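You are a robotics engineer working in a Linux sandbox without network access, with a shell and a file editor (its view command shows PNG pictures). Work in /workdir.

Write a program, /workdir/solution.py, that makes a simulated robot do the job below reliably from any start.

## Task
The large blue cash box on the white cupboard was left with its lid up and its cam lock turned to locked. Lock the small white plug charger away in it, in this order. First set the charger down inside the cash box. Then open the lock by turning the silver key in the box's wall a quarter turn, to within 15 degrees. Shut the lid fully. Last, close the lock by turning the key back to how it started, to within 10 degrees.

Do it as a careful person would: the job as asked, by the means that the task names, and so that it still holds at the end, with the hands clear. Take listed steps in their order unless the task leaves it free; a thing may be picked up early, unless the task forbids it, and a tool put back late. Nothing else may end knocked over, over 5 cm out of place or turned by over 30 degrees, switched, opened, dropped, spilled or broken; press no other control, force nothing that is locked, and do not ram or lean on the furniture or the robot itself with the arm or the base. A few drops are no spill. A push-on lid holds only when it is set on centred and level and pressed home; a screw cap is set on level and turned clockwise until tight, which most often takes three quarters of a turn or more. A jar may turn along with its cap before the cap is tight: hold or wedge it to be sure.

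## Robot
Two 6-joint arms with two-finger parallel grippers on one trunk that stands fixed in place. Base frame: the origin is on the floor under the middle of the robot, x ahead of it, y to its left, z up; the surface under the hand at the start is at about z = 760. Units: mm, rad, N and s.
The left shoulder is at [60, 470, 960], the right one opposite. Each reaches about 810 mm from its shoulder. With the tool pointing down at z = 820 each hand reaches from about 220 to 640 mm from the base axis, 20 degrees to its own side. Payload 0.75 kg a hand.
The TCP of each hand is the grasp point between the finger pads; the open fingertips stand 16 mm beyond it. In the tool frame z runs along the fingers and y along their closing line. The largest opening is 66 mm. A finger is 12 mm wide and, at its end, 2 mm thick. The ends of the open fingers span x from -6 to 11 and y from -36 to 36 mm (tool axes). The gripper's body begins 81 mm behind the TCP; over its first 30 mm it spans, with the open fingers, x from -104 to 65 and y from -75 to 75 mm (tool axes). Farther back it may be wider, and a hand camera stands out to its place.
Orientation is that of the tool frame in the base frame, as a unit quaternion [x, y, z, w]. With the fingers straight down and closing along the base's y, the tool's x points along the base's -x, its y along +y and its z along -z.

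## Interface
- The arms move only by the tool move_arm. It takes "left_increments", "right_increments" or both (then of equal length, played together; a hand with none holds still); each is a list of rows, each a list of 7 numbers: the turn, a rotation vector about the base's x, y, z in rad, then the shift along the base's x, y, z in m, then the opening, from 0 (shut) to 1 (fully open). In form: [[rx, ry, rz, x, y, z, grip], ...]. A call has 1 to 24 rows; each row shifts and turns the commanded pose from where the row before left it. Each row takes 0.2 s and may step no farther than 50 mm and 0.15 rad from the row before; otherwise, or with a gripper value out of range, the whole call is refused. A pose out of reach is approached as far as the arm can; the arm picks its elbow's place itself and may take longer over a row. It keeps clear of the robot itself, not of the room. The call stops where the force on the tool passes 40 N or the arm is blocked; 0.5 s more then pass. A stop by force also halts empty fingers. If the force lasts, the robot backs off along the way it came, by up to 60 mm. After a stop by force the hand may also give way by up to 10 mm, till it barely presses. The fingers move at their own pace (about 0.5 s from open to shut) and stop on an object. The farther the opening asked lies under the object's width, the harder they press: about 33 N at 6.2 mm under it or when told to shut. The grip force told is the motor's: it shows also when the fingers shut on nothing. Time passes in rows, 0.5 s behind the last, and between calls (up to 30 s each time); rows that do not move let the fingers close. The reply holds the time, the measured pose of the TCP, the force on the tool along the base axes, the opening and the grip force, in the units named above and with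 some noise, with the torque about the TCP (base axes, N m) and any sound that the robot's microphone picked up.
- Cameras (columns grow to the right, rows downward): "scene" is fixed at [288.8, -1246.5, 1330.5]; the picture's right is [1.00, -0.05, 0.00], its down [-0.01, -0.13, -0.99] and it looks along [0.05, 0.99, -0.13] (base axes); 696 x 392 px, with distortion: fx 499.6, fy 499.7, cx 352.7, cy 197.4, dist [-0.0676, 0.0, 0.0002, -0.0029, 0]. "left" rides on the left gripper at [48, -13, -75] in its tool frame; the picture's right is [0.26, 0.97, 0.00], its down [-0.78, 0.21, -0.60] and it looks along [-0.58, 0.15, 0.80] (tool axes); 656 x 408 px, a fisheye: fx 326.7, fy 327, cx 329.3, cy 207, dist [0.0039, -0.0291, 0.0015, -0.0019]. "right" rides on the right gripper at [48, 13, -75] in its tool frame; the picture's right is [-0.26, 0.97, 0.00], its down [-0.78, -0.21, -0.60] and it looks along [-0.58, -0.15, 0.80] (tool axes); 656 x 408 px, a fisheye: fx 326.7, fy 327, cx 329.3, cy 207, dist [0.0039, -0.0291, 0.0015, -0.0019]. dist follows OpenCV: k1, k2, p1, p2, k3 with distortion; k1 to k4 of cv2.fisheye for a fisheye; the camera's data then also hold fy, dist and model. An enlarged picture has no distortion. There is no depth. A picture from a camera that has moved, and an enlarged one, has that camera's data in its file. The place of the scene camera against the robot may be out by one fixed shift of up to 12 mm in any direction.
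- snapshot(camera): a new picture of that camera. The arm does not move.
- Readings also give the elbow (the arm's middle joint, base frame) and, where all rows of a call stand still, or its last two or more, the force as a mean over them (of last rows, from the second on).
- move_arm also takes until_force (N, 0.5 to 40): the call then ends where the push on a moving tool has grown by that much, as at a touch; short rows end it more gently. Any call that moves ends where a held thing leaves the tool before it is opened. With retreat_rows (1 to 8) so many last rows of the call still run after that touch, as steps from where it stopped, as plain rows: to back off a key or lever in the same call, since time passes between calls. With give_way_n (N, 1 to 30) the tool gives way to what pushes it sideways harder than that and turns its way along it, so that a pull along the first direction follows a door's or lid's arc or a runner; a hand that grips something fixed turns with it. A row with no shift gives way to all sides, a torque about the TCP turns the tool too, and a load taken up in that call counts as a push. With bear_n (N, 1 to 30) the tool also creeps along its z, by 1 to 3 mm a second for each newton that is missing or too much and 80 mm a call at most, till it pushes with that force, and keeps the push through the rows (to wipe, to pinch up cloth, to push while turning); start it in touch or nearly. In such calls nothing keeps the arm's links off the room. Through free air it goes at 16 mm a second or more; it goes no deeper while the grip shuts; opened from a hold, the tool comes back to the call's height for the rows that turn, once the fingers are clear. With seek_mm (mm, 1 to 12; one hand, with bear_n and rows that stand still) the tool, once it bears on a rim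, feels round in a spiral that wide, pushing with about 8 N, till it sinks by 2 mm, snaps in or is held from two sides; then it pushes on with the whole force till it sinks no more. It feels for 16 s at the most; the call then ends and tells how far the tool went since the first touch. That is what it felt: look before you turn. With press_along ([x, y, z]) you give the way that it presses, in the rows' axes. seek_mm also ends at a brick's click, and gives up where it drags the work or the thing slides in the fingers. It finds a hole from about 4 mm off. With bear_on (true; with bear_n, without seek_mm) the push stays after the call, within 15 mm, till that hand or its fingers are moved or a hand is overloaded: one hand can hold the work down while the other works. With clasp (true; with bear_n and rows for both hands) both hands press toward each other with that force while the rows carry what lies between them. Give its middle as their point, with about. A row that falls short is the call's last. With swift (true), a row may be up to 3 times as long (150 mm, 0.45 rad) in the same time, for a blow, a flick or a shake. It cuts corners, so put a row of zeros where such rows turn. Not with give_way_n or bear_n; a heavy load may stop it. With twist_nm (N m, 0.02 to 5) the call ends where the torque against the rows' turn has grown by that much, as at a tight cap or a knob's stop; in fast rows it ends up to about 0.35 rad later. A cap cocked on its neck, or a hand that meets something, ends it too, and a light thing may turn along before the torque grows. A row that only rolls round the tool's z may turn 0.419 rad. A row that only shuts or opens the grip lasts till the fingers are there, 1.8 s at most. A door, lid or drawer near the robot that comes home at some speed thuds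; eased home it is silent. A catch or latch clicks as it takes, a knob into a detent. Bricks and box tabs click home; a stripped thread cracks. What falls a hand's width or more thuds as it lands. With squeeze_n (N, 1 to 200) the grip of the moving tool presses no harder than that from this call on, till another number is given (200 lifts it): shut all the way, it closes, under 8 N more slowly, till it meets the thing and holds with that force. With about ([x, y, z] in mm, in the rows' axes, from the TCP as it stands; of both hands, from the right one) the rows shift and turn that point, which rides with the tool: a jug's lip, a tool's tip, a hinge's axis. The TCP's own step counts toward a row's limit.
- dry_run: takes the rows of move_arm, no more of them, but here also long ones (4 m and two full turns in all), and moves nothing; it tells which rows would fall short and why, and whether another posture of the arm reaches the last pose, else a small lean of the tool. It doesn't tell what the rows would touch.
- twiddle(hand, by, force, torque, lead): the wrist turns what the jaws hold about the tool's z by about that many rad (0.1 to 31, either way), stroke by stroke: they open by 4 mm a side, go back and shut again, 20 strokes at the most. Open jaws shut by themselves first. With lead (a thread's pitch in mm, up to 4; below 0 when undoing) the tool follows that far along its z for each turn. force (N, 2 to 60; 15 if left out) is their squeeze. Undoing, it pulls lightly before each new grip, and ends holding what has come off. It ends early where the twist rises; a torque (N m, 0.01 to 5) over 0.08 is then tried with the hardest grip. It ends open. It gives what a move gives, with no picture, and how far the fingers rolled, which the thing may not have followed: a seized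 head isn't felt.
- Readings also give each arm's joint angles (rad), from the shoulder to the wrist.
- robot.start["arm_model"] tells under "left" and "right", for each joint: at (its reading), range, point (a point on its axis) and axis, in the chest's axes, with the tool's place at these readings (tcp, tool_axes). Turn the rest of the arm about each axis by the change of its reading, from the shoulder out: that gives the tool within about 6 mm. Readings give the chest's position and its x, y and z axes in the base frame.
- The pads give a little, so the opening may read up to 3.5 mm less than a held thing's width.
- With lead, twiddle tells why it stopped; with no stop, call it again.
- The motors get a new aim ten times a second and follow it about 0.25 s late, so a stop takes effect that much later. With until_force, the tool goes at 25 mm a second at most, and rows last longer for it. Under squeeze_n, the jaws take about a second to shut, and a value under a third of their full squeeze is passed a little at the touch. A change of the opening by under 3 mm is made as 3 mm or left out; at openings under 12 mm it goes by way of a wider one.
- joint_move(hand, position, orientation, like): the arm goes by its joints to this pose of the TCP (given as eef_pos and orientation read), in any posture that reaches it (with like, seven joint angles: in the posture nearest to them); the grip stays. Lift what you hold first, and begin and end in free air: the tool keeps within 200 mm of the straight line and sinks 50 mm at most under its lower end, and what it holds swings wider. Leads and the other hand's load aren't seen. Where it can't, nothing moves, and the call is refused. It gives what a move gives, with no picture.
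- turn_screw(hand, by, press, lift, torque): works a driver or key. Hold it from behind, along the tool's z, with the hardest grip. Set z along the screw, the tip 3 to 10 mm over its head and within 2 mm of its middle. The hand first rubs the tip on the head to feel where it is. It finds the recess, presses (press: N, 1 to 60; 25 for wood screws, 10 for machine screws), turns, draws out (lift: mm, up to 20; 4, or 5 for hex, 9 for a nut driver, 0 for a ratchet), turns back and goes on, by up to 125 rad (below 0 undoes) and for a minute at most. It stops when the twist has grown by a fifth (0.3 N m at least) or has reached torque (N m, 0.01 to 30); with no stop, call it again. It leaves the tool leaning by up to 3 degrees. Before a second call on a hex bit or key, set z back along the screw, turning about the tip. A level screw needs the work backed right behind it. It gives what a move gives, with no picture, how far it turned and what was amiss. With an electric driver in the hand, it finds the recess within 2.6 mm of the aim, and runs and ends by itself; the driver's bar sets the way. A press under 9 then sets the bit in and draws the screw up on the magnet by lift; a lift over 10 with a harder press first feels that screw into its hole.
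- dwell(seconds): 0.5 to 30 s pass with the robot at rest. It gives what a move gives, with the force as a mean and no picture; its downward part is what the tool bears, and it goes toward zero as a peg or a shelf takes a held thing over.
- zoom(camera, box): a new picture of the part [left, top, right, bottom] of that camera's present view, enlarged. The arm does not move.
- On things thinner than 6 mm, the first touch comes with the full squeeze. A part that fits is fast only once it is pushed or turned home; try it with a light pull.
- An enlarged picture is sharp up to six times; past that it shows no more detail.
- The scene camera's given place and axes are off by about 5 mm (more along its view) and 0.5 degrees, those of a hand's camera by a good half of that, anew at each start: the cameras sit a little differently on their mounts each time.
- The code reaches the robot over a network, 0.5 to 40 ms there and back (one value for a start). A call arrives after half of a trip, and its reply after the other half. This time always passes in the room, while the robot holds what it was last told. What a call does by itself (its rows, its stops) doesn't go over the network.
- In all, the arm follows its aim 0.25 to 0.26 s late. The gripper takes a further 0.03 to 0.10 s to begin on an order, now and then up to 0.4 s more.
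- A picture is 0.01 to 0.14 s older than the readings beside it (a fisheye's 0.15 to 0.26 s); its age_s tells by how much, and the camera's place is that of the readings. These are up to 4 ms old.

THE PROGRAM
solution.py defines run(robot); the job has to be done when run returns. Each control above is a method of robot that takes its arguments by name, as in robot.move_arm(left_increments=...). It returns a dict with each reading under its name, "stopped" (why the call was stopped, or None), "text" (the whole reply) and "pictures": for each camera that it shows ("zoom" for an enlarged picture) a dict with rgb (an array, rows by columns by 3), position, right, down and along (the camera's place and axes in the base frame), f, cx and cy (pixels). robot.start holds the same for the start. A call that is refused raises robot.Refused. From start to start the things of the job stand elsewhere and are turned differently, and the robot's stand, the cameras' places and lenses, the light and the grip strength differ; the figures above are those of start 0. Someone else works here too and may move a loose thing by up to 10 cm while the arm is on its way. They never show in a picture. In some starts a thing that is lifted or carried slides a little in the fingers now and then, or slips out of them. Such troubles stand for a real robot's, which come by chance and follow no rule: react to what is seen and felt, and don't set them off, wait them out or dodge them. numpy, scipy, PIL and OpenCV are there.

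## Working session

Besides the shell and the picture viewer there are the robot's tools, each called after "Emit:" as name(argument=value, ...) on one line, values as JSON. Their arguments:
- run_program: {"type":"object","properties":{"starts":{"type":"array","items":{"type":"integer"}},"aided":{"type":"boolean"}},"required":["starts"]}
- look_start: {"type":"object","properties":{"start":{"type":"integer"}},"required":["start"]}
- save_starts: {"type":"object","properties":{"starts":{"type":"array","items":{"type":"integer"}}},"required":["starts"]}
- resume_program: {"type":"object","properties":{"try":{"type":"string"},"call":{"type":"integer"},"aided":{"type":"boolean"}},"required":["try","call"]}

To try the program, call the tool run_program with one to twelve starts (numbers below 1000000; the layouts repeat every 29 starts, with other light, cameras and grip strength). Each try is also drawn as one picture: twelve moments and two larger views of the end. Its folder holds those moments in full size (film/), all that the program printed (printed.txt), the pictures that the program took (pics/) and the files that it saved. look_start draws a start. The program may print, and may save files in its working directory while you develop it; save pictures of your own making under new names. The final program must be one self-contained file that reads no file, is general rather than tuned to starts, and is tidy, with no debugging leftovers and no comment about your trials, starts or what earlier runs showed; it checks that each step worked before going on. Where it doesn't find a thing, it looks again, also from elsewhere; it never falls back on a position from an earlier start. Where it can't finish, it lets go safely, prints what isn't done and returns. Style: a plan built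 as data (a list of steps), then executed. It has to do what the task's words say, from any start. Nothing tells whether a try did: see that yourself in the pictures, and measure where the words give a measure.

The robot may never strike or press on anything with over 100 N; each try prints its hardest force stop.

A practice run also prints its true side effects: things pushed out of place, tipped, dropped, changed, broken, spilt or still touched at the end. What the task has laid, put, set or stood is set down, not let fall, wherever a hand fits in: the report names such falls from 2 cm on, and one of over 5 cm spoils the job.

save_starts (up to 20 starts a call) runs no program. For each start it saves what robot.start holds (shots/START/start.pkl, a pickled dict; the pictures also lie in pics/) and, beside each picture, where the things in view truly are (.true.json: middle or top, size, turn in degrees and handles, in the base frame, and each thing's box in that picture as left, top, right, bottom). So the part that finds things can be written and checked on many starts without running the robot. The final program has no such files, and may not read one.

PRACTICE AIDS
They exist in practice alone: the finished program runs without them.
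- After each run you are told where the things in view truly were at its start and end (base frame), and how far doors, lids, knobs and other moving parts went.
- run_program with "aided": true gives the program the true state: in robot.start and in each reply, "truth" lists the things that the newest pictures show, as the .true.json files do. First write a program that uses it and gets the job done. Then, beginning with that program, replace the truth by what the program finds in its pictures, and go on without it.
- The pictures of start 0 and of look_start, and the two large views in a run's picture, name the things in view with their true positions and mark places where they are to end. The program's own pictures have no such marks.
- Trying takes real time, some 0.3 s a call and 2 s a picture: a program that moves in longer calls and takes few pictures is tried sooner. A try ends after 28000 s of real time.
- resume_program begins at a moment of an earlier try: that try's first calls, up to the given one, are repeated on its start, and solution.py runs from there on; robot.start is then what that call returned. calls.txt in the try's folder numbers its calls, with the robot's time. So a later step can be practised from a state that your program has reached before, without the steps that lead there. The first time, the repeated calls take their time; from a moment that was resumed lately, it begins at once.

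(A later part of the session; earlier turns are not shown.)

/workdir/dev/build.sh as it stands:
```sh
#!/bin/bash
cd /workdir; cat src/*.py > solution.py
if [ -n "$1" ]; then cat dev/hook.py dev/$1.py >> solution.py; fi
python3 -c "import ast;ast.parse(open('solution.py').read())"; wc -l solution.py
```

```bash
cd /workdir && cat src/85_steps* dev/hook.py dev/x3.py
```

```text
# ---------------------------------------------------------------- the steps

LOOKOUTS = [[480, -20], [480, -140], [560, 0], [430, 100], [580, -220]]  # together they cover the hands' reach
LEANS = np.arange(-60, 61, 12) * DEG
YAWS = np.arange(0, 360, 15) * DEG
CHARGER_SEEN, KEY_SEEN = 0.3, 0.25  # scores that chance does not reach

Move = namedtuple("Move", "cost grasp setting held load")  # held: the charger's axes in the tool's frame


def resting_spots(centre, reach):
    """Spots about a centre, on the cupboard or on the box's floor, where the charger has room to lie."""
    spots = centre * [1, 1, 0] + disc(reach, 5)
    spots = spots[np.abs(block_distance(spots, BOX_HOLLOW)) > 10]
    return spots + BOX_FLOOR * in_box(spots)[:, None] * Z


class Job(Body):
    """The steps of the job and their checks."""

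    def __init__(self, robot):
        super().__init__(robot)
        self.box_drawn = False
        self.key = KEY_LOCKED  # the key's angle as last seen
        self.top_views = []  # the pictures in which the charger was looked for
        self.first_place = None  # where the charger was first seen
        self.trail = []  # where the charger was lost, the latest first
        self.way_back = None  # the stroke by which it was picked up

    def recover(self):
        """Gets back to a safe and known state after a step has gone wrong."""
        arm = self.arm
        if len(arm.load):
            place = self.room.pose(arm).tcp
            if arm.gap > 15 and place[2] > 45:
                self.travel(self.way_back)
                self.slide(self.way_back.poses, 40)
            self.lose_charger(self.room.pose(arm).tcp)
            arm.load = arm.load[:0]
        self.retreat()
        if self.sight.found:
            self.survey()

    def finish(self):
        self.retreat()
        self.park()
        self.arm.grip(OPEN)

    def hands_are_clear(self):
        return all(self.room.clearance(arm, arm.joints, arm.hand(arm.gap))[0] > 20 for arm in self.arms)

    # the box

    def find_box(self):
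        if not self.sight.overlook():
            raise Failure("nothing blue is in sight")
        self.face([self.nearest_arm(0 * Z)], 70 * Z, 420, BOX_MARKS)
        self.sight.search(self.arm, [LID_UP])

    def box_is_found(self):
        return self.sight.found

    def gauge_other_hand(self):
        """Shows the box to the far hand's camera, which tells how that arm differs from its readings."""
        far = [arm for arm in self.arms if arm is not self.nearest_arm(0 * Z)]
        self.face(far, 70 * Z, 420, BOX_MARKS, FROM_AROUND, least=100)

    def box_is_seen(self):
        return self.look().matched

    def draw_box_near(self):
        """Draws the box a little by its wall, if the key is otherwise at the very end of the arms' reach."""
        def key_cost(shift):
            turns = key_turns(KEY_LOCKED, KEY_OPEN), key_turns(KEY_OPEN, KEY_LOCKED)
            turns = [each._replace(poses=each.poses._replace(tcp=each.poses.tcp + shift)) for each in turns]
            return max(min(self.room.choose(arm, each).cost for arm in self.arms) for each in turns)

        if not self.box_drawn and key_cost(0) > max(4, key_cost(-PULL * X) + 0.5):
            stroke = self.choose(box_pulls(), "draw the box")
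            self.travel(stroke, KEY_GAP)
            self.align(stroke.poses.at(0), 4)
            self.slide(stroke.poses.at(1))
            self.arm.grip(0, squeeze_n=15)
            self.box_drawn = True
            self.slide(stroke.poses.at(2), 25)
            self.arm.grip(KEY_GAP)
            self.slide(stroke.poses.at(3))
            self.sight.values[:2] = self.sight.box.world(-PULL * X)[:2]
            self.sight.doubt(Sight.BOX, [8, 8, 0, 0.06])
            self.survey()

    # the lid

    def lid_angle(self):
        if not self.look().matched:
            self.survey()
        return self.sight.lid

    def tip_lid_back(self):
        """Tips the lid against its stop; left upright, it falls at the least slide of the box."""
        if self.sight.lid < LID_LEANING:
            stroke = self.choose(lid_pushes(self.sight.lid), "tip the lid back")
            self.travel(stroke, 0)
            self.align(stroke.poses.at(0), 5)
            self.sight.doubt(Sight.LID, 0.07)
            self.slide(stroke.poses.at(1))
            self.slide(stroke.poses.at(np.s_[2:4]), 30)
            self.sight.values[Sight.LID] = LID_BACK
            self.slide(stroke.poses.at(4), 100)

    def lid_leans_back(self):
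        return self.lid_angle() > LID_LEANING

    def shut_lid(self):
        if self.sight.lid > LID_SHUT:
            strokes = lid_closings(self.sight.lid)
            stroke = self.choose(strokes, "shut the lid")
            self.travel(stroke, LID_GAP)
            self.align(stroke.poses.at(0), 4)
            self.slide(stroke.poses.at(np.s_[1:3]))
            self.slide(stroke.poses.at(np.s_[3:-4]))
            self.sight.values[Sight.LID] = strokes.lids[stroke.index, -5]
            self.sight.doubt(Sight.LID, 0.12)
            self.look()
            self.slide(stroke.poses.at(np.s_[-4:-2]), 40)
            self.slide(stroke.poses.at(np.s_[-2:]), 25)
            self.sight.values[Sight.LID] = 0
            self.sight.doubt(Sight.LID, 0.03)
            self.sight.doubt(Sight.BOX, [3, 3, 0, 0.02])

    def lid_is_shut(self):
        return self.lid_angle() < LID_SHUT

    # the charger

    def lose_charger(self, place):
        self.room.charger = None
        self.trail.insert(0, place * [1, 1, 0])

    def spot_charger(self, centre, reach, rests):
        """Takes a picture and returns the charger, if that shows it within reach of a centre."""
        view = self.look()
        self.top_views.append(view)
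        found = max((match_charger(view, resting_spots(centre, reach), rest) for rest in rests), key=lambda c: c.score)
        return found if found.score > CHARGER_SEEN else None

    def find_charger(self):
        """Looks where the charger was lost, over the cupboard and into the box; a find is looked at twice."""
        level = self.sight.box.origin[2]
        lookouts = [self.sight.box.local(np.array([*spot, level])) for spot in LOOKOUTS]
        for rests, target in itertools.product((RESTS[:1], RESTS), self.trail[:1] + lookouts + [0 * Z]):
            self.face([self.nearest_arm(target + 50 * self.sight.box.axes[1])], target, 300, target + disc(130, 30))
            found = self.spot_charger(target, 200, rests)
            if found:
                self.first_place = found.centre if self.first_place is None else self.first_place
                self.face([self.arm], found.centre, 220, found.centre + disc(60, 15))
                self.room.charger = self.spot_charger(found.centre, 100, rests)
            if self.room.charger:
                return
        raise Failure("the charger was not found")

    def stopovers(self, height, reluctance):
        """Places on bare top between the charger and the box, with the cost of taking it on from there.

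        The far hand can only pass it on, and gets the farther the more its fingers lean.
        """
        near, ends = self.nearest_arm(0 * Z), np.column_stack(grid([-60, 60], [-90, 90], [0]))
        starts = np.array([self.room.charger.centre, self.first_place]) * [1, 1, 0]
        spots = np.linspace(starts[:, None], ends, 11).reshape(-1, 3)
        spots = spots[block_distance(spots, BOX_BODY) > 60]
        index, yaws = grid(np.arange(len(spots)), YAWS)
        middles, onward = spots[index] + height * Z, np.full(len(yaws), np.inf)
        for arm, lean, flip in itertools.product(self.arms, LEANS, (0, np.pi)):
            cost = lean_cost(lean) if arm is near else 60 - 30 * abs(lean)
            strokes = settings(middles, yaws + flip, lean, [], 40, cost)
            costs = self.room.strain(arm, strokes)
            some = np.flatnonzero(costs < onward)
            onward[some] = np.minimum(onward[some], costs[some] + self.room.cramp(arm, strokes, some))
        bare = np.max([bareness(view, spots) for view in self.top_views[-2:]], 0)
        return middles, yaws, 40, reluctance + onward + 10 * (1 - bare[index])

    def moves(self, reluctance):
        """The ways to take the charger into the box, or to where the hand nearest to the box can get it."""
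        charger = self.room.charger
        height = np.abs(charger.axes[2]) @ CHARGER_SIZE / 2
        x, y, yaws = grid([-40, -20, 0, 20, 40], [-75, -50, -25, 0, 25, 50, 75], YAWS)
        inside = np.column_stack([x, y, np.full(len(x), BOX_FLOOR + height)]), yaws, 90, (x / 80) ** 2 + (y / 150) ** 2
        goals = inside, self.stopovers(height, reluctance)
        for arm, flip, lean in itertools.product(self.arms, (1, -1), LEANS):
            across = flip * narrow_side(charger)[0]
            grasp = self.room.choose(arm, grasps(charger.centre, across, lean))
            held = (tool_axes(-Z, across) @ turn(1, lean)).T @ charger.axes
            load = np.column_stack([HOLD + CHARGER_SPHERES[:, :3] @ held.T, CHARGER_SPHERES[:, 3]])
            for middles, yaws, rise, costs in goals if grasp.cost < np.inf else ():
                setting = self.room.choose(arm, settings(middles, yaws, lean, load, rise, costs))
                yield Move(grasp.cost + setting.cost, grasp, setting, held, load)

    def close_in(self, planned, poses):
        """Looks at the charger again and returns the poses as they are to be for where it lies."""
        found = track_charger(self.look(), self.room.charger)
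        if found.score < CHARGER_SEEN:
            self.lose_charger(planned.centre)
            raise Failure("the charger is not where it was seen")
        self.room.charger, change = found, found.axes @ planned.axes.T
        return Poses(found.centre + (poses.tcp - planned.centre) @ change.T, change @ poses.axes)

    def pick_up(self, move):
        planned, arm = self.room.charger, move.grasp.arm
        self.travel(move.grasp, CHARGER_GAP)
        self.slide(self.close_in(planned, move.grasp.poses).at(np.s_[1:3]))
        poses = self.close_in(planned, move.grasp.poses)
        self.slide(poses.at(3), 30)
        arm.grip(0, squeeze_n=200)
        if not -6 < arm.gap - narrow_side(planned)[1] < 8:
            self.lose_charger(planned.centre)
            raise Failure("the fingers did not get hold of the charger")
        arm.load, self.room.charger, self.way_back = move.load, None, move.grasp._replace(poses=poses)
        self.slide(poses.at(np.s_[2::-1]))

    def set_down(self, move):
        arm, poses = self.arm, move.setting.poses
        self.travel(move.setting)
        self.look()
        self.slide(poses.at(np.s_[:-1]))
        self.slide(Poses(poses.tcp[-1] - 2 * Z, poses.axes[-1]), 25)
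        if arm.gap < 15:
            raise Failure("the charger has left the fingers")
        arm.grip(CHARGER_GAP)
        arm.load = arm.load[:0]
        self.room.charger = Charger(poses.tcp[-1] + poses.axes[-1] @ HOLD, poses.axes[-1] @ move.held, 1)
        self.slide(poses.at(np.s_[-2::-1]))

    def stow_charger(self):
        if self.room.charger is None:
            self.find_charger()
        for reluctance in (3, 20, 20, 20):
            moves = [move for move in self.moves(reluctance) if move.cost < np.inf]
            if in_box(self.room.charger.centre) and not moves:
                return
            move = cheapest(moves, "move the charger")
            self.pick_up(move)
            self.set_down(move)
            if in_box(self.room.charger.centre):
                return

    def charger_is_inside(self):
        place = self.room.charger.centre
        self.face([self.arm], place, 250, place + disc(60, 15))
        if track_charger(self.look(), self.room.charger).score < CHARGER_SEEN:
            self.lose_charger(place)
            self.find_charger()
        return in_box(self.room.charger.centre)

    # the key

    def key_angle(self):
        for _ in range(3):
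            view = self.look()
            angle, score = match_key(view)
            if view.matched and score > KEY_SEEN:
                self.key = angle
                return angle
            self.face(self.arms, KEY_SEAT, 200, KEY_SEAT + disc(30, 15), FROM_THE_FRONT, least=40)
        raise Failure("the key cannot be made out")

    def turn_key(self, goal):
        stroke = self.choose(key_turns(self.key, goal), "turn the key")
        arm, poses = stroke.arm, stroke.poses
        self.travel(stroke, KEY_GAP)
        self.align(poses.at(0), 4)
        self.slide(poses.at(1))
        angle, score = match_key(self.align(poses.at(1), 3))
        if score > KEY_SEEN and abs(angle - self.key) > 20 * DEG:
            self.key = angle
            raise Failure("the key does not stand as it was seen")
        self.slide(poses.at(2), 30)
        self.look()
        self.slide(poses.at(2), 30)
        self.sight.doubt(Sight.BOX, [3, 3, 0, 0.02])
        self.sight.doubt(Sight.LID, 0.01)
        arm.grip(0, squeeze_n=25)
        if arm.gap > 18:
            raise Failure("the fingers did not close on the key's bow")
        self.slide(poses.at(np.s_[3:-2]), 120)
        arm.grip(KEY_GAP)
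        self.slide(poses.at(np.s_[-2:]))

    def open_lock(self):
        self.turn_key(KEY_OPEN)

    def lock_is_open(self):
        return abs(self.key_angle() - KEY_OPEN) < 10 * DEG

    def close_lock(self):
        self.turn_key(KEY_LOCKED)

    def lock_is_closed(self):
        return abs(self.key_angle() - KEY_LOCKED) < 6 * DEG and self.sight.lid < LID_SHUT


# ---------------------------------------------------------------- the plan

Step = namedtuple("Step", "goal action check tries")

PLAN = [
    Step("find the cash box", Job.find_box, Job.box_is_found, 3),
    Step("see the box with the other hand", Job.gauge_other_hand, Job.box_is_seen, 4),
    Step("tip the lid back to its stop", Job.tip_lid_back, Job.lid_leans_back, 4),
    Step("set the charger down in the box", Job.stow_charger, Job.charger_is_inside, 10),
    Step("have the key within reach", Job.draw_box_near, Job.lid_leans_back, 3),
    Step("open the lock", Job.open_lock, Job.lock_is_open, 5),
    Step("shut the lid", Job.shut_lid, Job.lid_is_shut, 4),
    Step("close the lock", Job.close_lock, Job.lock_is_closed, 5),
    Step("take the hands clear", Job.finish, Job.hands_are_clear, 3),
]


def carry_out(job, step):
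    """Tries a step until its check is passed, and tells whether it was."""
    for _ in range(step.tries):
        try:
            step.action(job)
            if step.check(job):
                return True
            print(f"{step.goal}: the check was not passed")
        except Failure as failure:
            print(f"{step.goal}: {failure}")
        with contextlib.suppress(Failure):
            job.recover()
    return False


def run(robot):
    job = Job(robot)
    for number, step in enumerate(PLAN):
        if not carry_out(job, step):
            with contextlib.suppress(Failure):
                job.finish()
            print("Not done:", "; ".join(each.goal for each in PLAN[number:]))
            return
    print("The charger is locked away.")


# ================================================================ development harness
import pickle, time, traceback
class Tap:
    def __init__(s,robot):
        s.r=robot; s.start=robot.start; s.Refused=robot.Refused; s.T={}; s.log=[]; s.n=0; s.last=robot.start; s.eat(robot.start)
    def eat(s,rep):
        for t in rep.get('truth') or []: s.T[t['name']]=t
    def move_arm(s,**k):
        rep=s.r.move_arm(**k); s.n+=1; s.last=rep; s.eat(rep)
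        if rep['stopped']: print('  STOP call',s.n,rep['stopped'])
        if 'ound' in rep['text'] or 'icro' in rep['text']: print('  call',s.n,[l for l in rep['text'].split('\n') if 'ound' in l or 'icro' in l])
        return rep
    def snapshot(s,camera):
        rep=s.r.snapshot(camera=camera); s.n+=1; s.eat(rep); s.pic=rep['pictures'][camera]; return rep
    def __getattr__(s,k): return getattr(s.r,k)
    def box(s):
        if 'cash box lid' not in s.T or 'cash box key' not in s.T: return None
        l=np.array(s.T['cash box lid']['pivot']); d=l-s.T['cash box key']['pivot']; yaw=np.arctan2(d[1],d[0])
        return Place([*(l-turn(2,yaw)@HINGE),yaw])
    def state(s):
        b=s.box()
        if b is None: return ''
        return f"[true box {b.origin[:2].round()} {b.yaw/DEG:.1f} lid {s.T['cash box lid']['now']} key {s.T['cash box key']['now']}]"
def tapped(robot,verbose=True):
    np.set_printoptions(linewidth=200,suppress=True,precision=1)
    tap=Tap(robot)
    def wrap(old):
      def match(self,arm,*a):
        prior=(self.values.copy(),self.covariance.copy()); before=self.box.local(arm.posture().tcp); v=old(self,arm,*a); after=self.box.local(arm.posture().tcp); tb=tap.box()
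        tap.log.append(dict(kind=old.__name__,prior=prior,n=tap.n,tag=getattr(tap,'tag',''),hand=arm.name,pic=tap.pic,eye=tuple(v.eye),clear=np.packbits(v.clear),matched=v.matched,T=dict(tap.T),tb=None if tb is None else tb.values,values=self.values.copy(),cov=self.covariance.copy(),read=arm.read,gap=arm.gap,camera=tuple(arm.camera)))
        if verbose: print(f"  look {tap.n} {arm.name[0]} {'ok' if v.matched else 'NO'} tcp {after} jump {np.linalg.norm(after-before):.1f} lid {self.lid/DEG:.1f}",tap.state())
        return v
      return match
    Sight.look=wrap(Sight.look); Sight.search=wrap(Sight.search)
    return tap
def save(tap): pickle.dump(tap.log,open('log.pkl','wb'))
def dump_job(job,tap,name):
    G=globals()
    class P(pickle.Pickler):
        def persistent_id(s,o):
            if o is tap: return 'robot'
            if isinstance(o,type) and G.get(o.__name__) is o: return o.__name__
    tv=job.top_views; job.top_views=[]; lens=[a.lens for a in job.arms]
    for l in lens: l.rgb=None
    P(open(name,'wb')).dump((job,tap.T,RANDOM.bit_generator.state)); job.top_views=tv
def load_job(tap,name):
    class U(pickle.Unpickler):
        def persistent_load(s,p): return tap if p=='robot' else globals()[p]
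    job,tap.T,RANDOM.bit_generator.state=U(open(name,'rb')).load(); return job
final_run=run
def run(robot):
    tap=tapped(robot,False); tap.snapshot('scene'); G=globals(); oc=carry_out; om=Job.spot_charger; ok=match_key; og=Arm.grip; op=Job.pick_up
    def true_ch():
        c=tap.T.get('plug charger'); tb=tap.box()
        if not c or tb is None: return None
        ax=turn(2,c['yaw']*DEG-tb.yaw); return Charger(tb.local(np.array(c['centre'],float))-8.5*ax[:,0],ax,c.get('tilt'))
    def carry(job,step):
        tap.tag=step.action.__name__; dump_job(job,tap,f'job_{tap.tag}_{tap.n}.pkl'); r=oc(job,step)
        if not r or tap.tag in('open_lock','close_lock'): print(tap.tag,r,'n',tap.n,'t',round(tap.last['clock']),'key',round(job.key/DEG),'lid',round(job.sight.lid/DEG,1),tap.state())
        return r
    def spot(self,centre,reach,rests):
        sc=[]; omc=match_charger
        def mc(*a): r=omc(*a); sc.append(r); return r
        G['match_charger']=mc; f=om(self,centre,reach,rests); G['match_charger']=omc; t=true_ch(); b=max(sc,key=lambda c:c.score)
        tap.log[-1].update(found=tuple(b),centre=centre,reach=reach)
        print(f"  ch {tap.n}{self.arm.name[0]}{'' if self.top_views[-1].matched else '?'} r{reach} s{b.score:.2f}",*([] if b.centre is None or t is None else [(b.centre-t.centre).round(),round(np.arctan2(*(b.axes@t.axes.T)[1::-1,0])/DEG)]),end=';')
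        return f
    otr=track_charger
    def tr(view,c):
        b=otr(view,c); t=true_ch(); tap.log[-1].update(found=tuple(b),centre=c.centre,reach=0)
        print(f"  tr {tap.n}{'' if view.matched else '?'} s{b.score:.2f} d{np.linalg.norm(b.centre-c.centre):.0f}",end=';'); return b
    G['track_charger']=tr
    def grip(self,o,**k):
        og(self,o,**k)
        if o==0: print(f"  gap {tap.n} {self.gap}",end=';')
    def pick(self,m):
        print(f"\n move {m.grasp.arm.name[0]} {m.grasp.cost:.1f}+{m.setting.cost:.1f} lean {np.arccos(-m.setting.poses.axes[-1,2,2])/DEG:.0f} tilt {m.grasp.index//5*5-30} skew {m.grasp.index%5*10-20}",end=';'); op(self,m)
    G['carry_out']=carry; Job.spot_charger=spot; Arm.grip=grip; Job.pick_up=pick
    try: final_run(tap)
    finally: save(tap); print('unmatched',[(e['n'],e['tag'][:7]) for e in tap.log if not e['matched']])
```

```bash
cd /workdir && dev/build.sh x3
```

```text
1567 solution.py
```

Emit:
run_program(starts=[29,30,32,33,34,37,41,42], aided=true)

```text
start 29: the program ran to its end; ended at 188 s after 89 calls; force stops 0; side effects: none; picture: runs/030_start29/film.png
truly, at the start (base frame, mm): plug charger middle [504.0, 48.0, 907.0], turned -38.0 degrees; cash box key middle [411.0, 225.0, 948.0], turned to 0.0 degrees (shut 0.0, open 90.0); cash box lid middle [595.0, 231.0, 1060.0], turned to 85.0 degrees (shut 0.0, open 105.0); cash box middle [509.0, 228.0, 930.0], turned -88.0 degrees
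truly, at the end (base frame, mm): cash box key middle [408.0, 226.0, 948.0], turned to 0.0 degrees (shut 0.0, open 90.0); cash box lid middle [505.0, 228.0, 969.0], turned to -0.0 degrees (shut 0.0, open 105.0); cash box middle [506.0, 228.0, 930.0], turned -88.0 degrees
truly, parts that move: cash box key turns from 0 (shut) to 90 (open) degrees: 0 at the start, 0 to 90 on the way, 0 at the end; cash box lid turns from 0 (shut) to 105 (open) degrees: 85 at the start, -0 to 105 on the way, -0 at the end; packing cupboard door turns from 0 (shut) to 108 (open) degrees: 0 at the start, 0 to 0 on the way, 0 at the end
  ch 19l r200 s0.53 [-2. -3. -0.] 3;  ch 21l r100 s0.50 [-0. -2. -0.] 2;
 move l 5.8+0.7 lean 12 tilt 15 skew -10;  tr 24 s0.57 d5;  tr 26 s0.56 d4;  gap 28 39.3;  tr 38 s0.42 d3;  gap 50 2.0;open_lock True n 55 t 116 key 90 lid 104.9 [true box [512. 228.] 0.3 lid 105.0 key 90.0]
  gap 81 6.4;close_lock True n 86 t 179 key 1 lid 0.1 [true box [508. 228.] 1.6 lid -0.0 key 0.0]
The charger is locked away.
unmatched []

start 30: the program ran to its end; ended at 201 s after 95 calls; force stops 0; side effects: none; picture: runs/030_start30/film.png
truly, at the start (base frame, mm): plug charger middle [479.0, 23.0, 907.0], turned -74.0 degrees; cash box key middle [454.0, 202.0, 948.0], turned to -0.0 degrees (shut 0.0, open 90.0); cash box lid middle [632.0, 250.0, 1060.0], turned to 85.0 degrees (shut 0.0, open 105.0); cash box middle [549.0, 228.0, 930.0], turned -75.0 degrees
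truly, at the end (base frame, mm): cash box key middle [456.0, 201.0, 948.0], turned to 0.0 degrees (shut 0.0, open 90.0); cash box lid middle [550.0, 226.0, 969.0], turned to -0.0 degrees (shut 0.0, open 105.0); cash box middle [551.0, 226.0, 930.0], turned -75.0 degrees
truly, parts that move: cash box key turns from 0 (shut) to 90 (open) degrees: -0 at the start, -0 to 90 on the way, 0 at the end; cash box lid turns from 0 (shut) to 105 (open) degrees: 85 at the start, -0 to 105 on the way, -0 at the end; packing cupboard door turns from 0 (shut) to 108 (open) degrees: 0 at the start, 0 to 0 on the way, 0 at the end
  ch 22l r200 s0.72 [-4.  0. -0.] 1;  ch 24l r100 s0.60 [-3. -1. -0.] 3;
 move l 2.6+0.7 lean 12 tilt -10 skew 0;  tr 26 s0.22 d11;set the charger down in the box: the charger is not where it was seen
  ch 30l r200 s0.49 [-4. -1. -0.] 3;  ch 32l r100 s0.52 [-5. -2. -0.] 1;
 move l 1.5+1.1 lean 24 tilt 0 skew 0;  tr 34? s0.66 d3;  tr 36? s0.60 d2;  gap 38 35.3;  tr 48 s0.69 d4;  gap 60 1.9;open_lock True n 65 t 132 key 90 lid 104.5 [true box [552. 227.] 14.4 lid 105.0 key 90.0]
  gap 87 6.5;close_lock True n 92 t 192 key 1 lid 0.1 [true box [552. 227.] 14.7 lid -0.0 key 0.0]
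The charger is locked away.
unmatched [(34, 'stow_ch'), (36, 'stow_ch')]

start 32: the program ran to its end; ended at 272 s after 123 calls; force stops 0; side effects: none; picture: runs/030_start32/film.png
truly, at the start (base frame, mm): plug charger middle [508.0, -140.0, 907.0], turned -64.0 degrees; cash box key middle [455.0, 147.0, 948.0], turned to 0.0 degrees (shut 0.0, open 90.0); cash box lid middle [639.0, 151.0, 1060.0], turned to 85.0 degrees (shut 0.0, open 105.0)
truly, at the end (base frame, mm): cash box key middle [453.0, 148.0, 948.0], turned to 0.0 degrees (shut 0.0, open 90.0); cash box lid middle [550.0, 149.0, 969.0], turned to -0.0 degrees (shut 0.0, open 105.0)
truly, parts that move: cash box key turns from 0 (shut) to 90 (open) degrees: 0 at the start, 0 to 90 on the way, 0 at the end; cash box lid turns from 0 (shut) to 105 (open) degrees: 85 at the start, -0 to 105 on the way, -0 at the end; ink pad lid turns from 0 (shut) to 115 (open) degrees: 110 at the start, 110 to 110 on the way, 110 at the end; packing cupboard door turns from 0 (shut) to 108 (open) degrees: 0 at the start, 0 to 0 on the way, 0 at the end
  ch 19l r200 s0.25 [-4. -5. -0.] -1;  ch 22r r200 s0.60 [-2. -4. -0.] 1;  ch 24r r100 s0.63 [-2. -4. -0.] 1;
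 move r 2.1+13.8 lean 36 tilt 5 skew 0;  tr 27? s0.50 d5;  tr 29? s0.49 d3;  gap 31 35.6;  STOP call 32 stopped in row 8 (right hand): the held thing left the tool; the commanded pose is now the measured one
set the charger down in the box: the right arm was stopped (stopped in row 8 (right hand): the held thing left the tool; the commanded pose is now the measured one)
  ch 39r r200 s0.51 [-2. -6. -0.] 2;  ch 41r r100 s0.61 [-3. -5. -0.] 2;
 move r 2.1+13.4 lean 36 tilt -5 skew 0;  tr 43? s0.69 d3;  tr 45? s0.63 d2;  gap 47 35.6;
 move l 4.2+2.1 lean 36 tilt 10 skew 0;  tr 59? s0.48 d8;  tr 61? s0.44 d9;  gap 63 36.9;  tr 74 s0.69 d3;  gap 86 2.0;open_lock True n 91 t 201 key 89 lid 104.9 [true box [553. 150.] 0.0 lid 105.0 key 90.0]
  gap 115 6.5;close_lock True n 120 t 264 key 1 lid 0.1 [true box [552. 149.] 0.9 lid -0.0 key 0.0]
The charger is locked away.
unmatched [(27, 'stow_ch'), (29, 'stow_ch'), (43, 'stow_ch'), (45, 'stow_ch'), (59, 'stow_ch'), (61, 'stow_ch')]

start 33: the program ran to its end; ended at 204 s after 93 calls; force stops 0; side effects: none; picture: runs/030_start33/film.png
truly, at the start (base frame, mm): plug charger middle [460.0, -6.0, 907.0], turned 158.0 degrees; cash box top [568.0, 180.0, 898.0], turned -90.0 degrees; cash box key middle [461.0, 180.0, 948.0], turned to 0.0 degrees (shut 0.0, open 90.0); cash box lid middle [645.0, 180.0, 1060.0], turned to 85.0 degrees (shut 0.0, open 105.0)
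truly, at the end (base frame, mm): cash box key middle [461.0, 184.0, 948.0], turned to 0.0 degrees (shut 0.0, open 90.0); cash box lid middle [558.0, 182.0, 969.0], turned to -0.0 degrees (shut 0.0, open 105.0)
truly, parts that move: cash box key turns from 0 (shut) to 90 (open) degrees: 0 at the start, 0 to 90 on the way, 0 at the end; cash box lid turns from 0 (shut) to 105 (open) degrees: 85 at the start, -0 to 105 on the way, -0 at the end; packing cupboard door turns from 0 (shut) to 108 (open) degrees: 0 at the start, 0 to 0 on the way, 0 at the end
  ch 19l r200 s0.33 [-1. -2. -0.] -3;  ch 21l r100 s0.43 [-2. -4. -0.] 3;
 move l 1.8+1.2 lean 24 tilt 0 skew 0;  tr 24 s0.67 d3;  tr 26? s0.60 d3;  gap 28 34.8;  tr 40 s0.67 d4;  gap 52 1.9;open_lock True n 57 t 128 key 90 lid 105.0 [true box [562. 181.] -1.3 lid 105.0 key 90.0]
  gap 85 5.9;close_lock True n 90 t 194 key 2 lid 0.1 [true box [561. 182.] -1.6 lid -0.0 key 0.0]
The charger is locked away.
unmatched [(26, 'stow_ch')]

start 34: the program ran to its end; ended at 217 s after 96 calls; force stops 0; side effects: none; picture: runs/030_start34/film.png
truly, at the start (base frame, mm): plug charger middle [432.0, -105.0, 907.0], turned 169.0 degrees; cash box top [493.0, 171.0, 898.0], turned -100.0 degrees; cash box key middle [387.0, 189.0, 948.0], turned to 0.0 degrees (shut 0.0, open 90.0); cash box lid middle [569.0, 158.0, 1060.0], turned to 85.0 degrees (shut 0.0, open 105.0); cash box middle [484.0, 172.0, 930.0], turned -100.0 degrees
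truly, at the end (base frame, mm): cash box key middle [387.0, 192.0, 948.0], turned to 0.0 degrees (shut 0.0, open 90.0); cash box lid middle [483.0, 175.0, 969.0], turned to -0.0 degrees (shut 0.0, open 105.0); cash box middle [483.0, 174.0, 930.0], turned -101.0 degrees
truly, parts that move: cash box key turns from 0 (shut) to 90 (open) degrees: 0 at the start, 0 to 90 on the way, 0 at the end; cash box lid turns from 0 (shut) to 105 (open) degrees: 85 at the start, -0 to 105 on the way, -0 at the end; packing cupboard door turns from 0 (shut) to 108 (open) degrees: 0 at the start, 0 to 0 on the way, 0 at the end; ink pad lid turns from 0 (shut) to 115 (open) degrees: 110 at the start, 110 to 110 on the way, 110 at the end
  ch 19l r200 s0.24 [-123.  212.   -0.] -80;  ch 23r r200 s0.54 [ 3. -4. -0.] -1;  ch 25r r100 s0.38 [ 4. -3. -0.] -2;
 move l 4.0+1.8 lean 36 tilt 15 skew -10;  tr 29? s0.51 d5;  tr 31? s0.51 d4;  gap 33 37.7;  tr 44 s0.66 d4;  gap 55 2.0;open_lock True n 60 t 134 key 89 lid 105.3 [true box [485. 174.] -11.2 lid 105.0 key 90.0]
  gap 88 6.7;close_lock True n 93 t 206 key 1 lid 0.0 [true box [485. 175.] -10.5 lid -0.0 key 0.0]
The charger is locked away.
unmatched [(29, 'stow_ch'), (31, 'stow_ch')]

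start 37: the program ran to its end; ended at 273 s after 120 calls; force stops 0; side effects: none; picture: runs/030_start37/film.png
truly, at the start (base frame, mm): plug charger middle [555.0, -168.0, 907.0], turned -62.0 degrees; cash box key middle [596.0, 140.0, 948.0], turned to -0.0 degrees (shut 0.0, open 90.0); cash box lid middle [652.0, 315.0, 1060.0], turned to 85.0 degrees (shut 0.0, open 105.0)
truly, at the end (base frame, mm): cash box key middle [593.0, 131.0, 948.0], turned to 0.0 degrees (shut 0.0, open 90.0); cash box lid middle [625.0, 223.0, 969.0], turned to -0.0 degrees (shut 0.0, open 105.0)
truly, parts that move: cash box key turns from 0 (shut) to 90 (open) degrees: -0 at the start, -0 to 90 on the way, 0 at the end; cash box lid turns from 0 (shut) to 105 (open) degrees: 85 at the start, -0 to 105 on the way, -0 at the end; ink pad lid turns from 0 (shut) to 115 (open) degrees: 110 at the start, 110 to 110 on the way, 110 at the end; postal scale tare button slides from 0 (shut) to 2 (open) mm: -0 at the start, -0 to -0 on the way, -0 at the end; packing cupboard door turns from 0 (shut) to 108 (open) degrees: 0 at the start, 0 to 0 on the way, 0 at the end
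  ch 20l r200 s0.19 [ 75. 302.  -0.] -18;  ch 24r r200 s0.56 [-3.  0. -0.] 1;  ch 26r r100 s0.54 [-4.  3. -0.] 2;
 move r 7.5+13.4 lean 48 tilt -5 skew -10;  tr 28 s0.45 d4;  tr 30 s0.37 d5;  gap 32 36.0;
 move l 3.4+1.0 lean 24 tilt -15 skew 0;  tr 45 s0.52 d2;  tr 47 s0.54 d1;  gap 49 37.7;  tr 58 s0.75 d4;  gap 62 2.9;  gap 80 4.1;open_lock True n 85 t 186 key 90 lid 105.6 [true box [624. 222.] 71.0 lid 105.0 key 90.0]
  gap 112 6.1;close_lock True n 117 t 262 key 0 lid -0.0 [true box [626. 225.] 70.7 lid -0.0 key 0.0]
The charger is locked away.
unmatched []

start 41: the program ran to its end; ended at 197 s after 90 calls; force stops 0; side effects: none; picture: runs/030_start41/film.png
truly, at the start (base frame, mm): plug charger middle [480.0, -72.0, 907.0], turned -42.0 degrees; cash box key middle [471.0, 300.0, 948.0], turned to 0.0 degrees (shut 0.0, open 90.0); cash box lid middle [637.0, 220.0, 1060.0], turned to 85.0 degrees (shut 0.0, open 105.0); cash box middle [559.0, 258.0, 930.0], turned -116.0 degrees
truly, at the end (base frame, mm): cash box key middle [473.0, 308.0, 948.0], turned to 0.0 degrees (shut 0.0, open 90.0); cash box lid middle [566.0, 283.0, 969.0], turned to -0.0 degrees (shut 0.0, open 105.0); cash box middle [567.0, 283.0, 930.0], turned -105.0 degrees
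truly, parts that move: cash box key turns from 0 (shut) to 90 (open) degrees: 0 at the start, 0 to 90 on the way, 0 at the end; cash box lid turns from 0 (shut) to 105 (open) degrees: 85 at the start, -0 to 105 on the way, -0 at the end; packing cupboard door turns from 0 (shut) to 108 (open) degrees: 0 at the start, 0 to 0 on the way, 0 at the end; ink pad lid turns from 0 (shut) to 115 (open) degrees: 110 at the start, 110 to 110 on the way, 110 at the end
  ch 19l r200 s0.41 [ 2. -3. -0.] 0;  ch 21l r100 s0.51 [ 1. -4. -0.] 1;
 move l 2.7+1.9 lean 36 tilt -5 skew 0;  tr 25? s0.51 d5;  tr 27? s0.48 d4;  gap 29 35.5;  tr 40 s0.69 d4;  gap 52 4.2;open_lock True n 57 t 128 key 90 lid 105.0 [true box [561. 261.] -27.0 lid 105.0 key 90.0]
  gap 80 6.3;close_lock True n 88 t 190 key 1 lid 0.1 [true box [568. 282.] -14.8 lid -0.0 key 0.0]
The charger is locked away.
unmatched [(25, 'stow_ch'), (27, 'stow_ch')]

start 42: the program ran to its end; ended at 391 s after 163 calls; force stops 0; side effects: none; picture: runs/030_start42/film.png
truly, at the start (base frame, mm): plug charger middle [553.0, -134.0, 907.0], turned -179.0 degrees; cash box key middle [526.0, 312.0, 948.0], turned to 0.0 degrees (shut 0.0, open 90.0); cash box lid middle [560.0, 131.0, 1060.0], turned to 85.0 degrees (shut 0.0, open 105.0); cash box middle [544.0, 216.0, 930.0], turned -169.0 degrees
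truly, at the end (base frame, mm): cash box top [547.0, 206.0, 898.0], turned -171.0 degrees; cash box key middle [529.0, 311.0, 948.0], turned to 0.0 degrees (shut 0.0, open 90.0); cash box lid middle [545.0, 216.0, 969.0], turned to -0.0 degrees (shut 0.0, open 105.0); cash box middle [545.0, 215.0, 930.0], turned -171.0 degrees
truly, parts that move: cash box key turns from 0 (shut) to 90 (open) degrees: 0 at the start, 0 to 90 on the way, 0 at the end; cash box lid turns from 0 (shut) to 105 (open) degrees: 85 at the start, -0 to 105 on the way, -0 at the end; ink pad lid turns from 0 (shut) to 115 (open) degrees: 110 at the start, 110 to 110 on the way, 110 at the end; postal scale tare button slides from 0 (shut) to 2 (open) mm: -0 at the start, -0 to -0 on the way, -0 at the end; packing cupboard door turns from 0 (shut) to 108 (open) degrees: 0 at the start, 0 to 0 on the way, 0 at the end
  ch 18l r200 s0.17 [-224.  -86.   -0.] -75;  ch 22r r200 s0.51 [ 3. -0. -0.] -3;  ch 24r r100 s0.53 [ 3.  2. -0.] -1;
 move r 1.8+13.6 lean 36 tilt -5 skew 0;  tr 26 s0.58 d3;  tr 28? s0.59 d3;  gap 30 36.0;
 move l 5.2+1.9 lean 36 tilt 15 skew 10;  tr 42? s0.47 d6;  tr 44? s0.46 d2;  gap 46 37.5;  STOP call 47 stopped in row 10 (left hand): the held thing left the tool; the commanded pose is now the measured one
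set the charger down in the box: the left arm was stopped (stopped in row 10 (left hand): the held thing left the tool; the commanded pose is now the measured one)
  ch 54l r200 s0.46 [ 2. -1. -0.] -2;  ch 56l r100 s0.32 [ 3.  1. -0.] 4;
 move l 3.5+2.0 lean 36 tilt 10 skew -10;  tr 59? s0.51 d3;  tr 61? s0.52 d2;  gap 63 37.5;  STOP call 64 stopped in row 7 (left hand): the held thing left the tool; the commanded pose is now the measured one
set the charger down in the box: the left arm was stopped (stopped in row 7 (left hand): the held thing left the tool; the commanded pose is now the measured one)
  ch 71l r200 s0.42 [ 2. -0. -0.] -2;  ch 73l r100 s0.34 [ 3. -0. -0.] 179;
 move l 4.4+1.1 lean 24 tilt 15 skew 10;  tr 76? s0.29 d3;set the charger down in the box: the charger is not where it was seen
  ch 82l r200 s0.48 [ 3. -0. -0.] -3;  ch 84l r100 s0.39 [ 3. -1. -0.] -179;
 move l 4.3+1.1 lean 24 tilt 15 skew 10;  tr 87? s0.31 d8;  tr 89? s0.28 d3;set the charger down in the box: the charger is not where it was seen
  ch 95l r200 s0.40 [ 2. -1. -0.] -2;  ch 97l r100 s0.40 [ 3. -1. -0.] 5;
 move l 2.3+1.9 lean 36 tilt 5 skew 0;  tr 100? s0.56 d4;  tr 102? s0.54 d1;  gap 104 36.0;  tr 114 s0.67 d5;  gap 127 2.2;open_lock True n 132 t 324 key 91 lid 105.1 [true box [543. 215.] -79.5 lid 105.0 key 90.0]
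  gap 155 8.4;close_lock True n 160 t 382 key 1 lid -0.0 [true box [546. 214.] -80.4 lid -0.0 key 0.0]
The charger is locked away.
unmatched [(28, 'stow_ch'), (42, 'stow_ch'), (44, 'stow_ch'), (59, 'stow_ch'), (61, 'stow_ch'), (76, 'stow_ch'), (87, 'stow_ch'), (89, 'stow_ch'), (100, 'stow_ch'), (102, 'stow_ch')]
```

```bash
cd /workdir && cat dev/trace.py; python3 - <<'E'
import pickle,numpy as np
np.set_printoptions(precision=1,suppress=True,linewidth=200)
L=pickle.load(open('runs/030_start41/log.pkl','rb'))
for e in L:
    if e['n']>48: print(e['n'],e['tag'],e['hand'],e['matched'],None if e['tb'] is None else e['tb']*[1,1,1,57.3],e['values'][:5]*[1,1,1,57.3,57.3],e['T']['cash box lid']['now'],e['T']['cash box key']['now'])
E
sed -n 55,92p runs/030_start41/calls.txt | cut -c1-200
```

```text
exec(open('/workdir/dev/t_ch2.py').read().split("\nif __name__")[0])
np.set_printoptions(precision=1)
r=sys.argv[1]; lo,hi=map(int,sys.argv[2:4]) if len(sys.argv)>3 else (0,999)
for e in pickle.load(open(f'/workdir/runs/{r}/log.pkl','rb')):
    if lo<=e['n']<=hi:
        tb=e['tb']; c=e['T'].get('plug charger'); j=e['values'][5:11] if e['hand']=='left' else e['values'][11:17]
        print(e['n'],e['tag'][:8],e['hand'][0],'ok' if e['matched'] else 'NO','est',e['values'][:4]*[1,1,1,57.3],round(e['values'][4]/DEG,1),'true',None if tb is None else tb*[1,1,1,57.3],e['T']['cash box lid']['now'],'ch',c and (c['centre'],c['yaw']),'j',j*57.3,'gap',e['gap'])
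50 open_lock left True [560.9 256.3 895.  -25.6] [562.6 264.9 892.9 -25.9 105.4] 105.0 0.0
57 open_lock left True [560.9 261.3 895.  -27. ] [563.4 265.2 893.3 -26.6 105. ] 105.0 90.0
60 shut_lid left True [560.9 261.3 895.  -27. ] [562.  267.1 893.7 -27.5 104.9] 105.0 90.0
62 shut_lid left True [560.9 261.3 895.  -27. ] [562.  267.  893.8 -27.5 104.8] 105.0 90.0
67 shut_lid left True [563.3 261.1 895.  -26.1] [562.2 270.8 893.7 -27.7  29.9] 28.9 90.0
70 shut_lid left True [562.4 261.3 895.  -26.3] [565.8 268.3 893.7 -26.7   0.2] -0.0 90.0
72 close_lock left True [562.4 261.3 895.  -26.3] [565.  265.9 894.  -26.9   0. ] -0.0 90.0
74 close_lock left True [562.4 261.3 895.  -26.3] [564.8 266.2 894.2 -26.8  -0. ] -0.0 90.0
76 close_lock left True [562.4 261.3 895.  -26.3] [564.7 266.8 894.3 -26.6  -0.1] -0.0 90.0
78 close_lock left True [562.4 261.3 895.  -26.3] [564.5 266.7 894.3 -26.6  -0.1] -0.0 90.0
85 close_lock left True [568.  282.3 895.  -14.8] [561.7 273.9 894.2 -24.9  -0.3] -0.0 0.0
88 close_lock left True [568.  282.3 895.  -14.8] [570.7 276.5 894.2 -16.3   0.1] -0.0 0.0
55 126.0 s move_arm
56 127.9 s move_arm
57 127.9 s snapshot
58 134.9 s move_arm
59 136.2 s move_arm
60 136.2 s snapshot
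61 137.7 s move_arm
62 137.7 s snapshot
63 140.0 s move_arm
64 145.4 s move_arm
65 150.7 s move_arm
66 151.6 s move_arm
67 151.7 s snapshot
68 156.6 s move_arm
69 159.7 s move_arm
70 159.7 s snapshot
71 164.8 s move_arm
72 164.8 s snapshot
73 166.1 s move_arm
74 166.1 s snapshot
75 167.6 s move_arm
76 167.6 s snapshot
77 169.7 s move_arm
78 169.7 s snapshot
79 170.7 s move_arm
80 172.5 s move_arm
81 178.0 s move_arm
82 178.9 s move_arm
83 180.2 s move_arm
84 182.0 s move_arm
85 182.0 s snapshot
86 188.2 s move_arm
87 190.2 s move_arm
88 190.2 s snapshot
89 195.7 s move_arm
90 196.9 s move_arm
```

View /workdir/runs/030_start41/film.png

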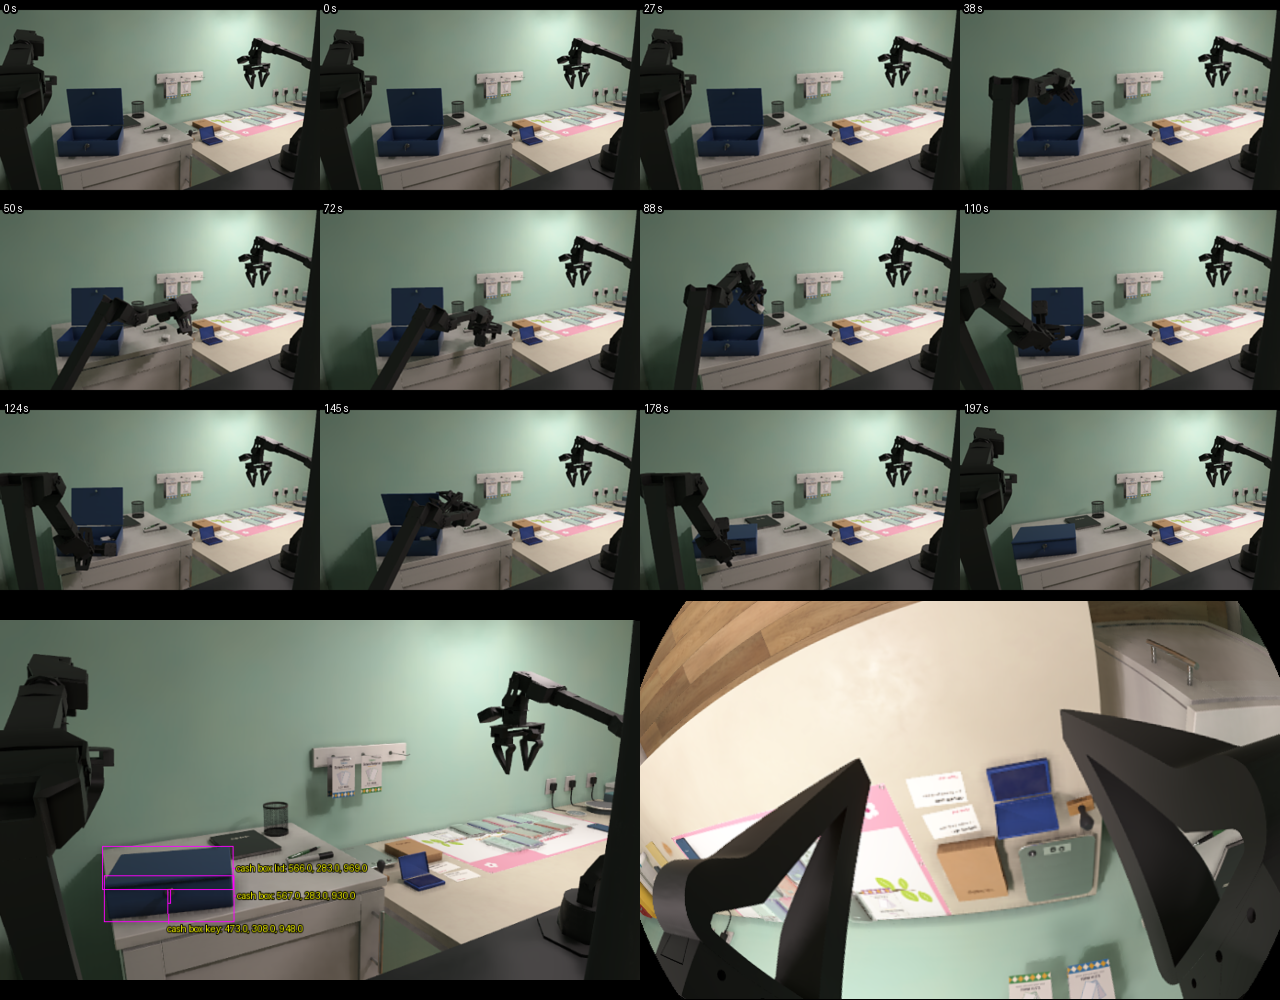

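```bash
cd /workdir && export OMP_NUM_THREADS=1 OPENBLAS_NUM_THREADS=1 && cat dev/t_keycost.py; cat dev/res.sh; ls runs/030_start41/*.pkl; ls runs/030_start41/pics | tail -20
```

```text
exec(open('/workdir/dev/common.py').read())
def mk(s):
    J=Job(Fake(load_start(s))); T=true_things(s); b=true_box(T); J.sight.values[:4]=b.values; J.sight.values[4]=LID_STOP; J.sight.found=True; return J,T,b
if __name__=='__main__':
  for s in map(int,sys.argv[1:]) if len(sys.argv)>1 else range(29):
    J,T,b=mk(s); o=[]
    for shift in (0,-25*X):
      for a,e in((KEY_LOCKED,KEY_OPEN),(KEY_OPEN,KEY_LOCKED)):
        k=key_turns(a,e); k=k._replace(poses=k.poses._replace(tcp=k.poses.tcp+shift)); J.sight.values[:4]=b.values; c=min((J.room.choose(arm,k) for arm in J.arms),key=lambda c:c.cost)
        J.sight.values[:3]=b.world(shift*np.ones(3)); c=min((J.room.choose(arm,key_turns(a,e)) for arm in J.arms),key=lambda c:c.cost)
        o.append(f"{c.arm.name[0]} {c.cost:.1f} sw {-40+2*(c.index//38)} dip {16+c.index%38//2}" if c.cost<np.inf else 'inf')
    print(s,b.values[[0,1,3]]*[1,1,57.3]//1,T.get('marker pen',{}).get('centre',[0,0])[:2],o)
#!/bin/bash
# res.sh RUN step_n [extra files]
cd /workdir; cat src/*.py dev/hook.py dev/x3.py > solution.py
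cat >> solution.py <<EOF
def final_run(tap):
    job=load_job(tap,'/workdir/runs/$1/job_$2.pkl'); names=[s.action.__name__ for s in PLAN]
    for step in PLAN[names.index('$2'.rsplit('_',1)[0]):]:
        if not carry_out(job,step) or step.action.__name__==LAST: return
LAST=None
EOF
shift; shift; for f in "$@"; do cat dev/$f.py >> solution.py; done
python3 -c "import ast;ast.parse(open('solution.py').read())"
runs/030_start41/job_close_lock_70.pkl
runs/030_start41/job_draw_box_near_40.pkl
runs/030_start41/job_find_box_1.pkl
runs/030_start41/job_finish_88.pkl
runs/030_start41/job_gauge_other_hand_4.pkl
runs/030_start41/job_open_lock_41.pkl
runs/030_start41/job_shut_lid_57.pkl
runs/030_start41/job_stow_charger_17.pkl
runs/030_start41/job_tip_lid_back_7.pkl
runs/030_start41/log.pkl
078_left.json
078_left.png
080_left.json
080_left.png
086_left.json
086_left.png
090_left.json
090_left.png
092_left.json
092_left.png
095_left.json
095_left.png
097_left.json
097_left.png
099_left.json
099_left.png
107_left.json
107_left.png
111_left.json
111_left.png
```

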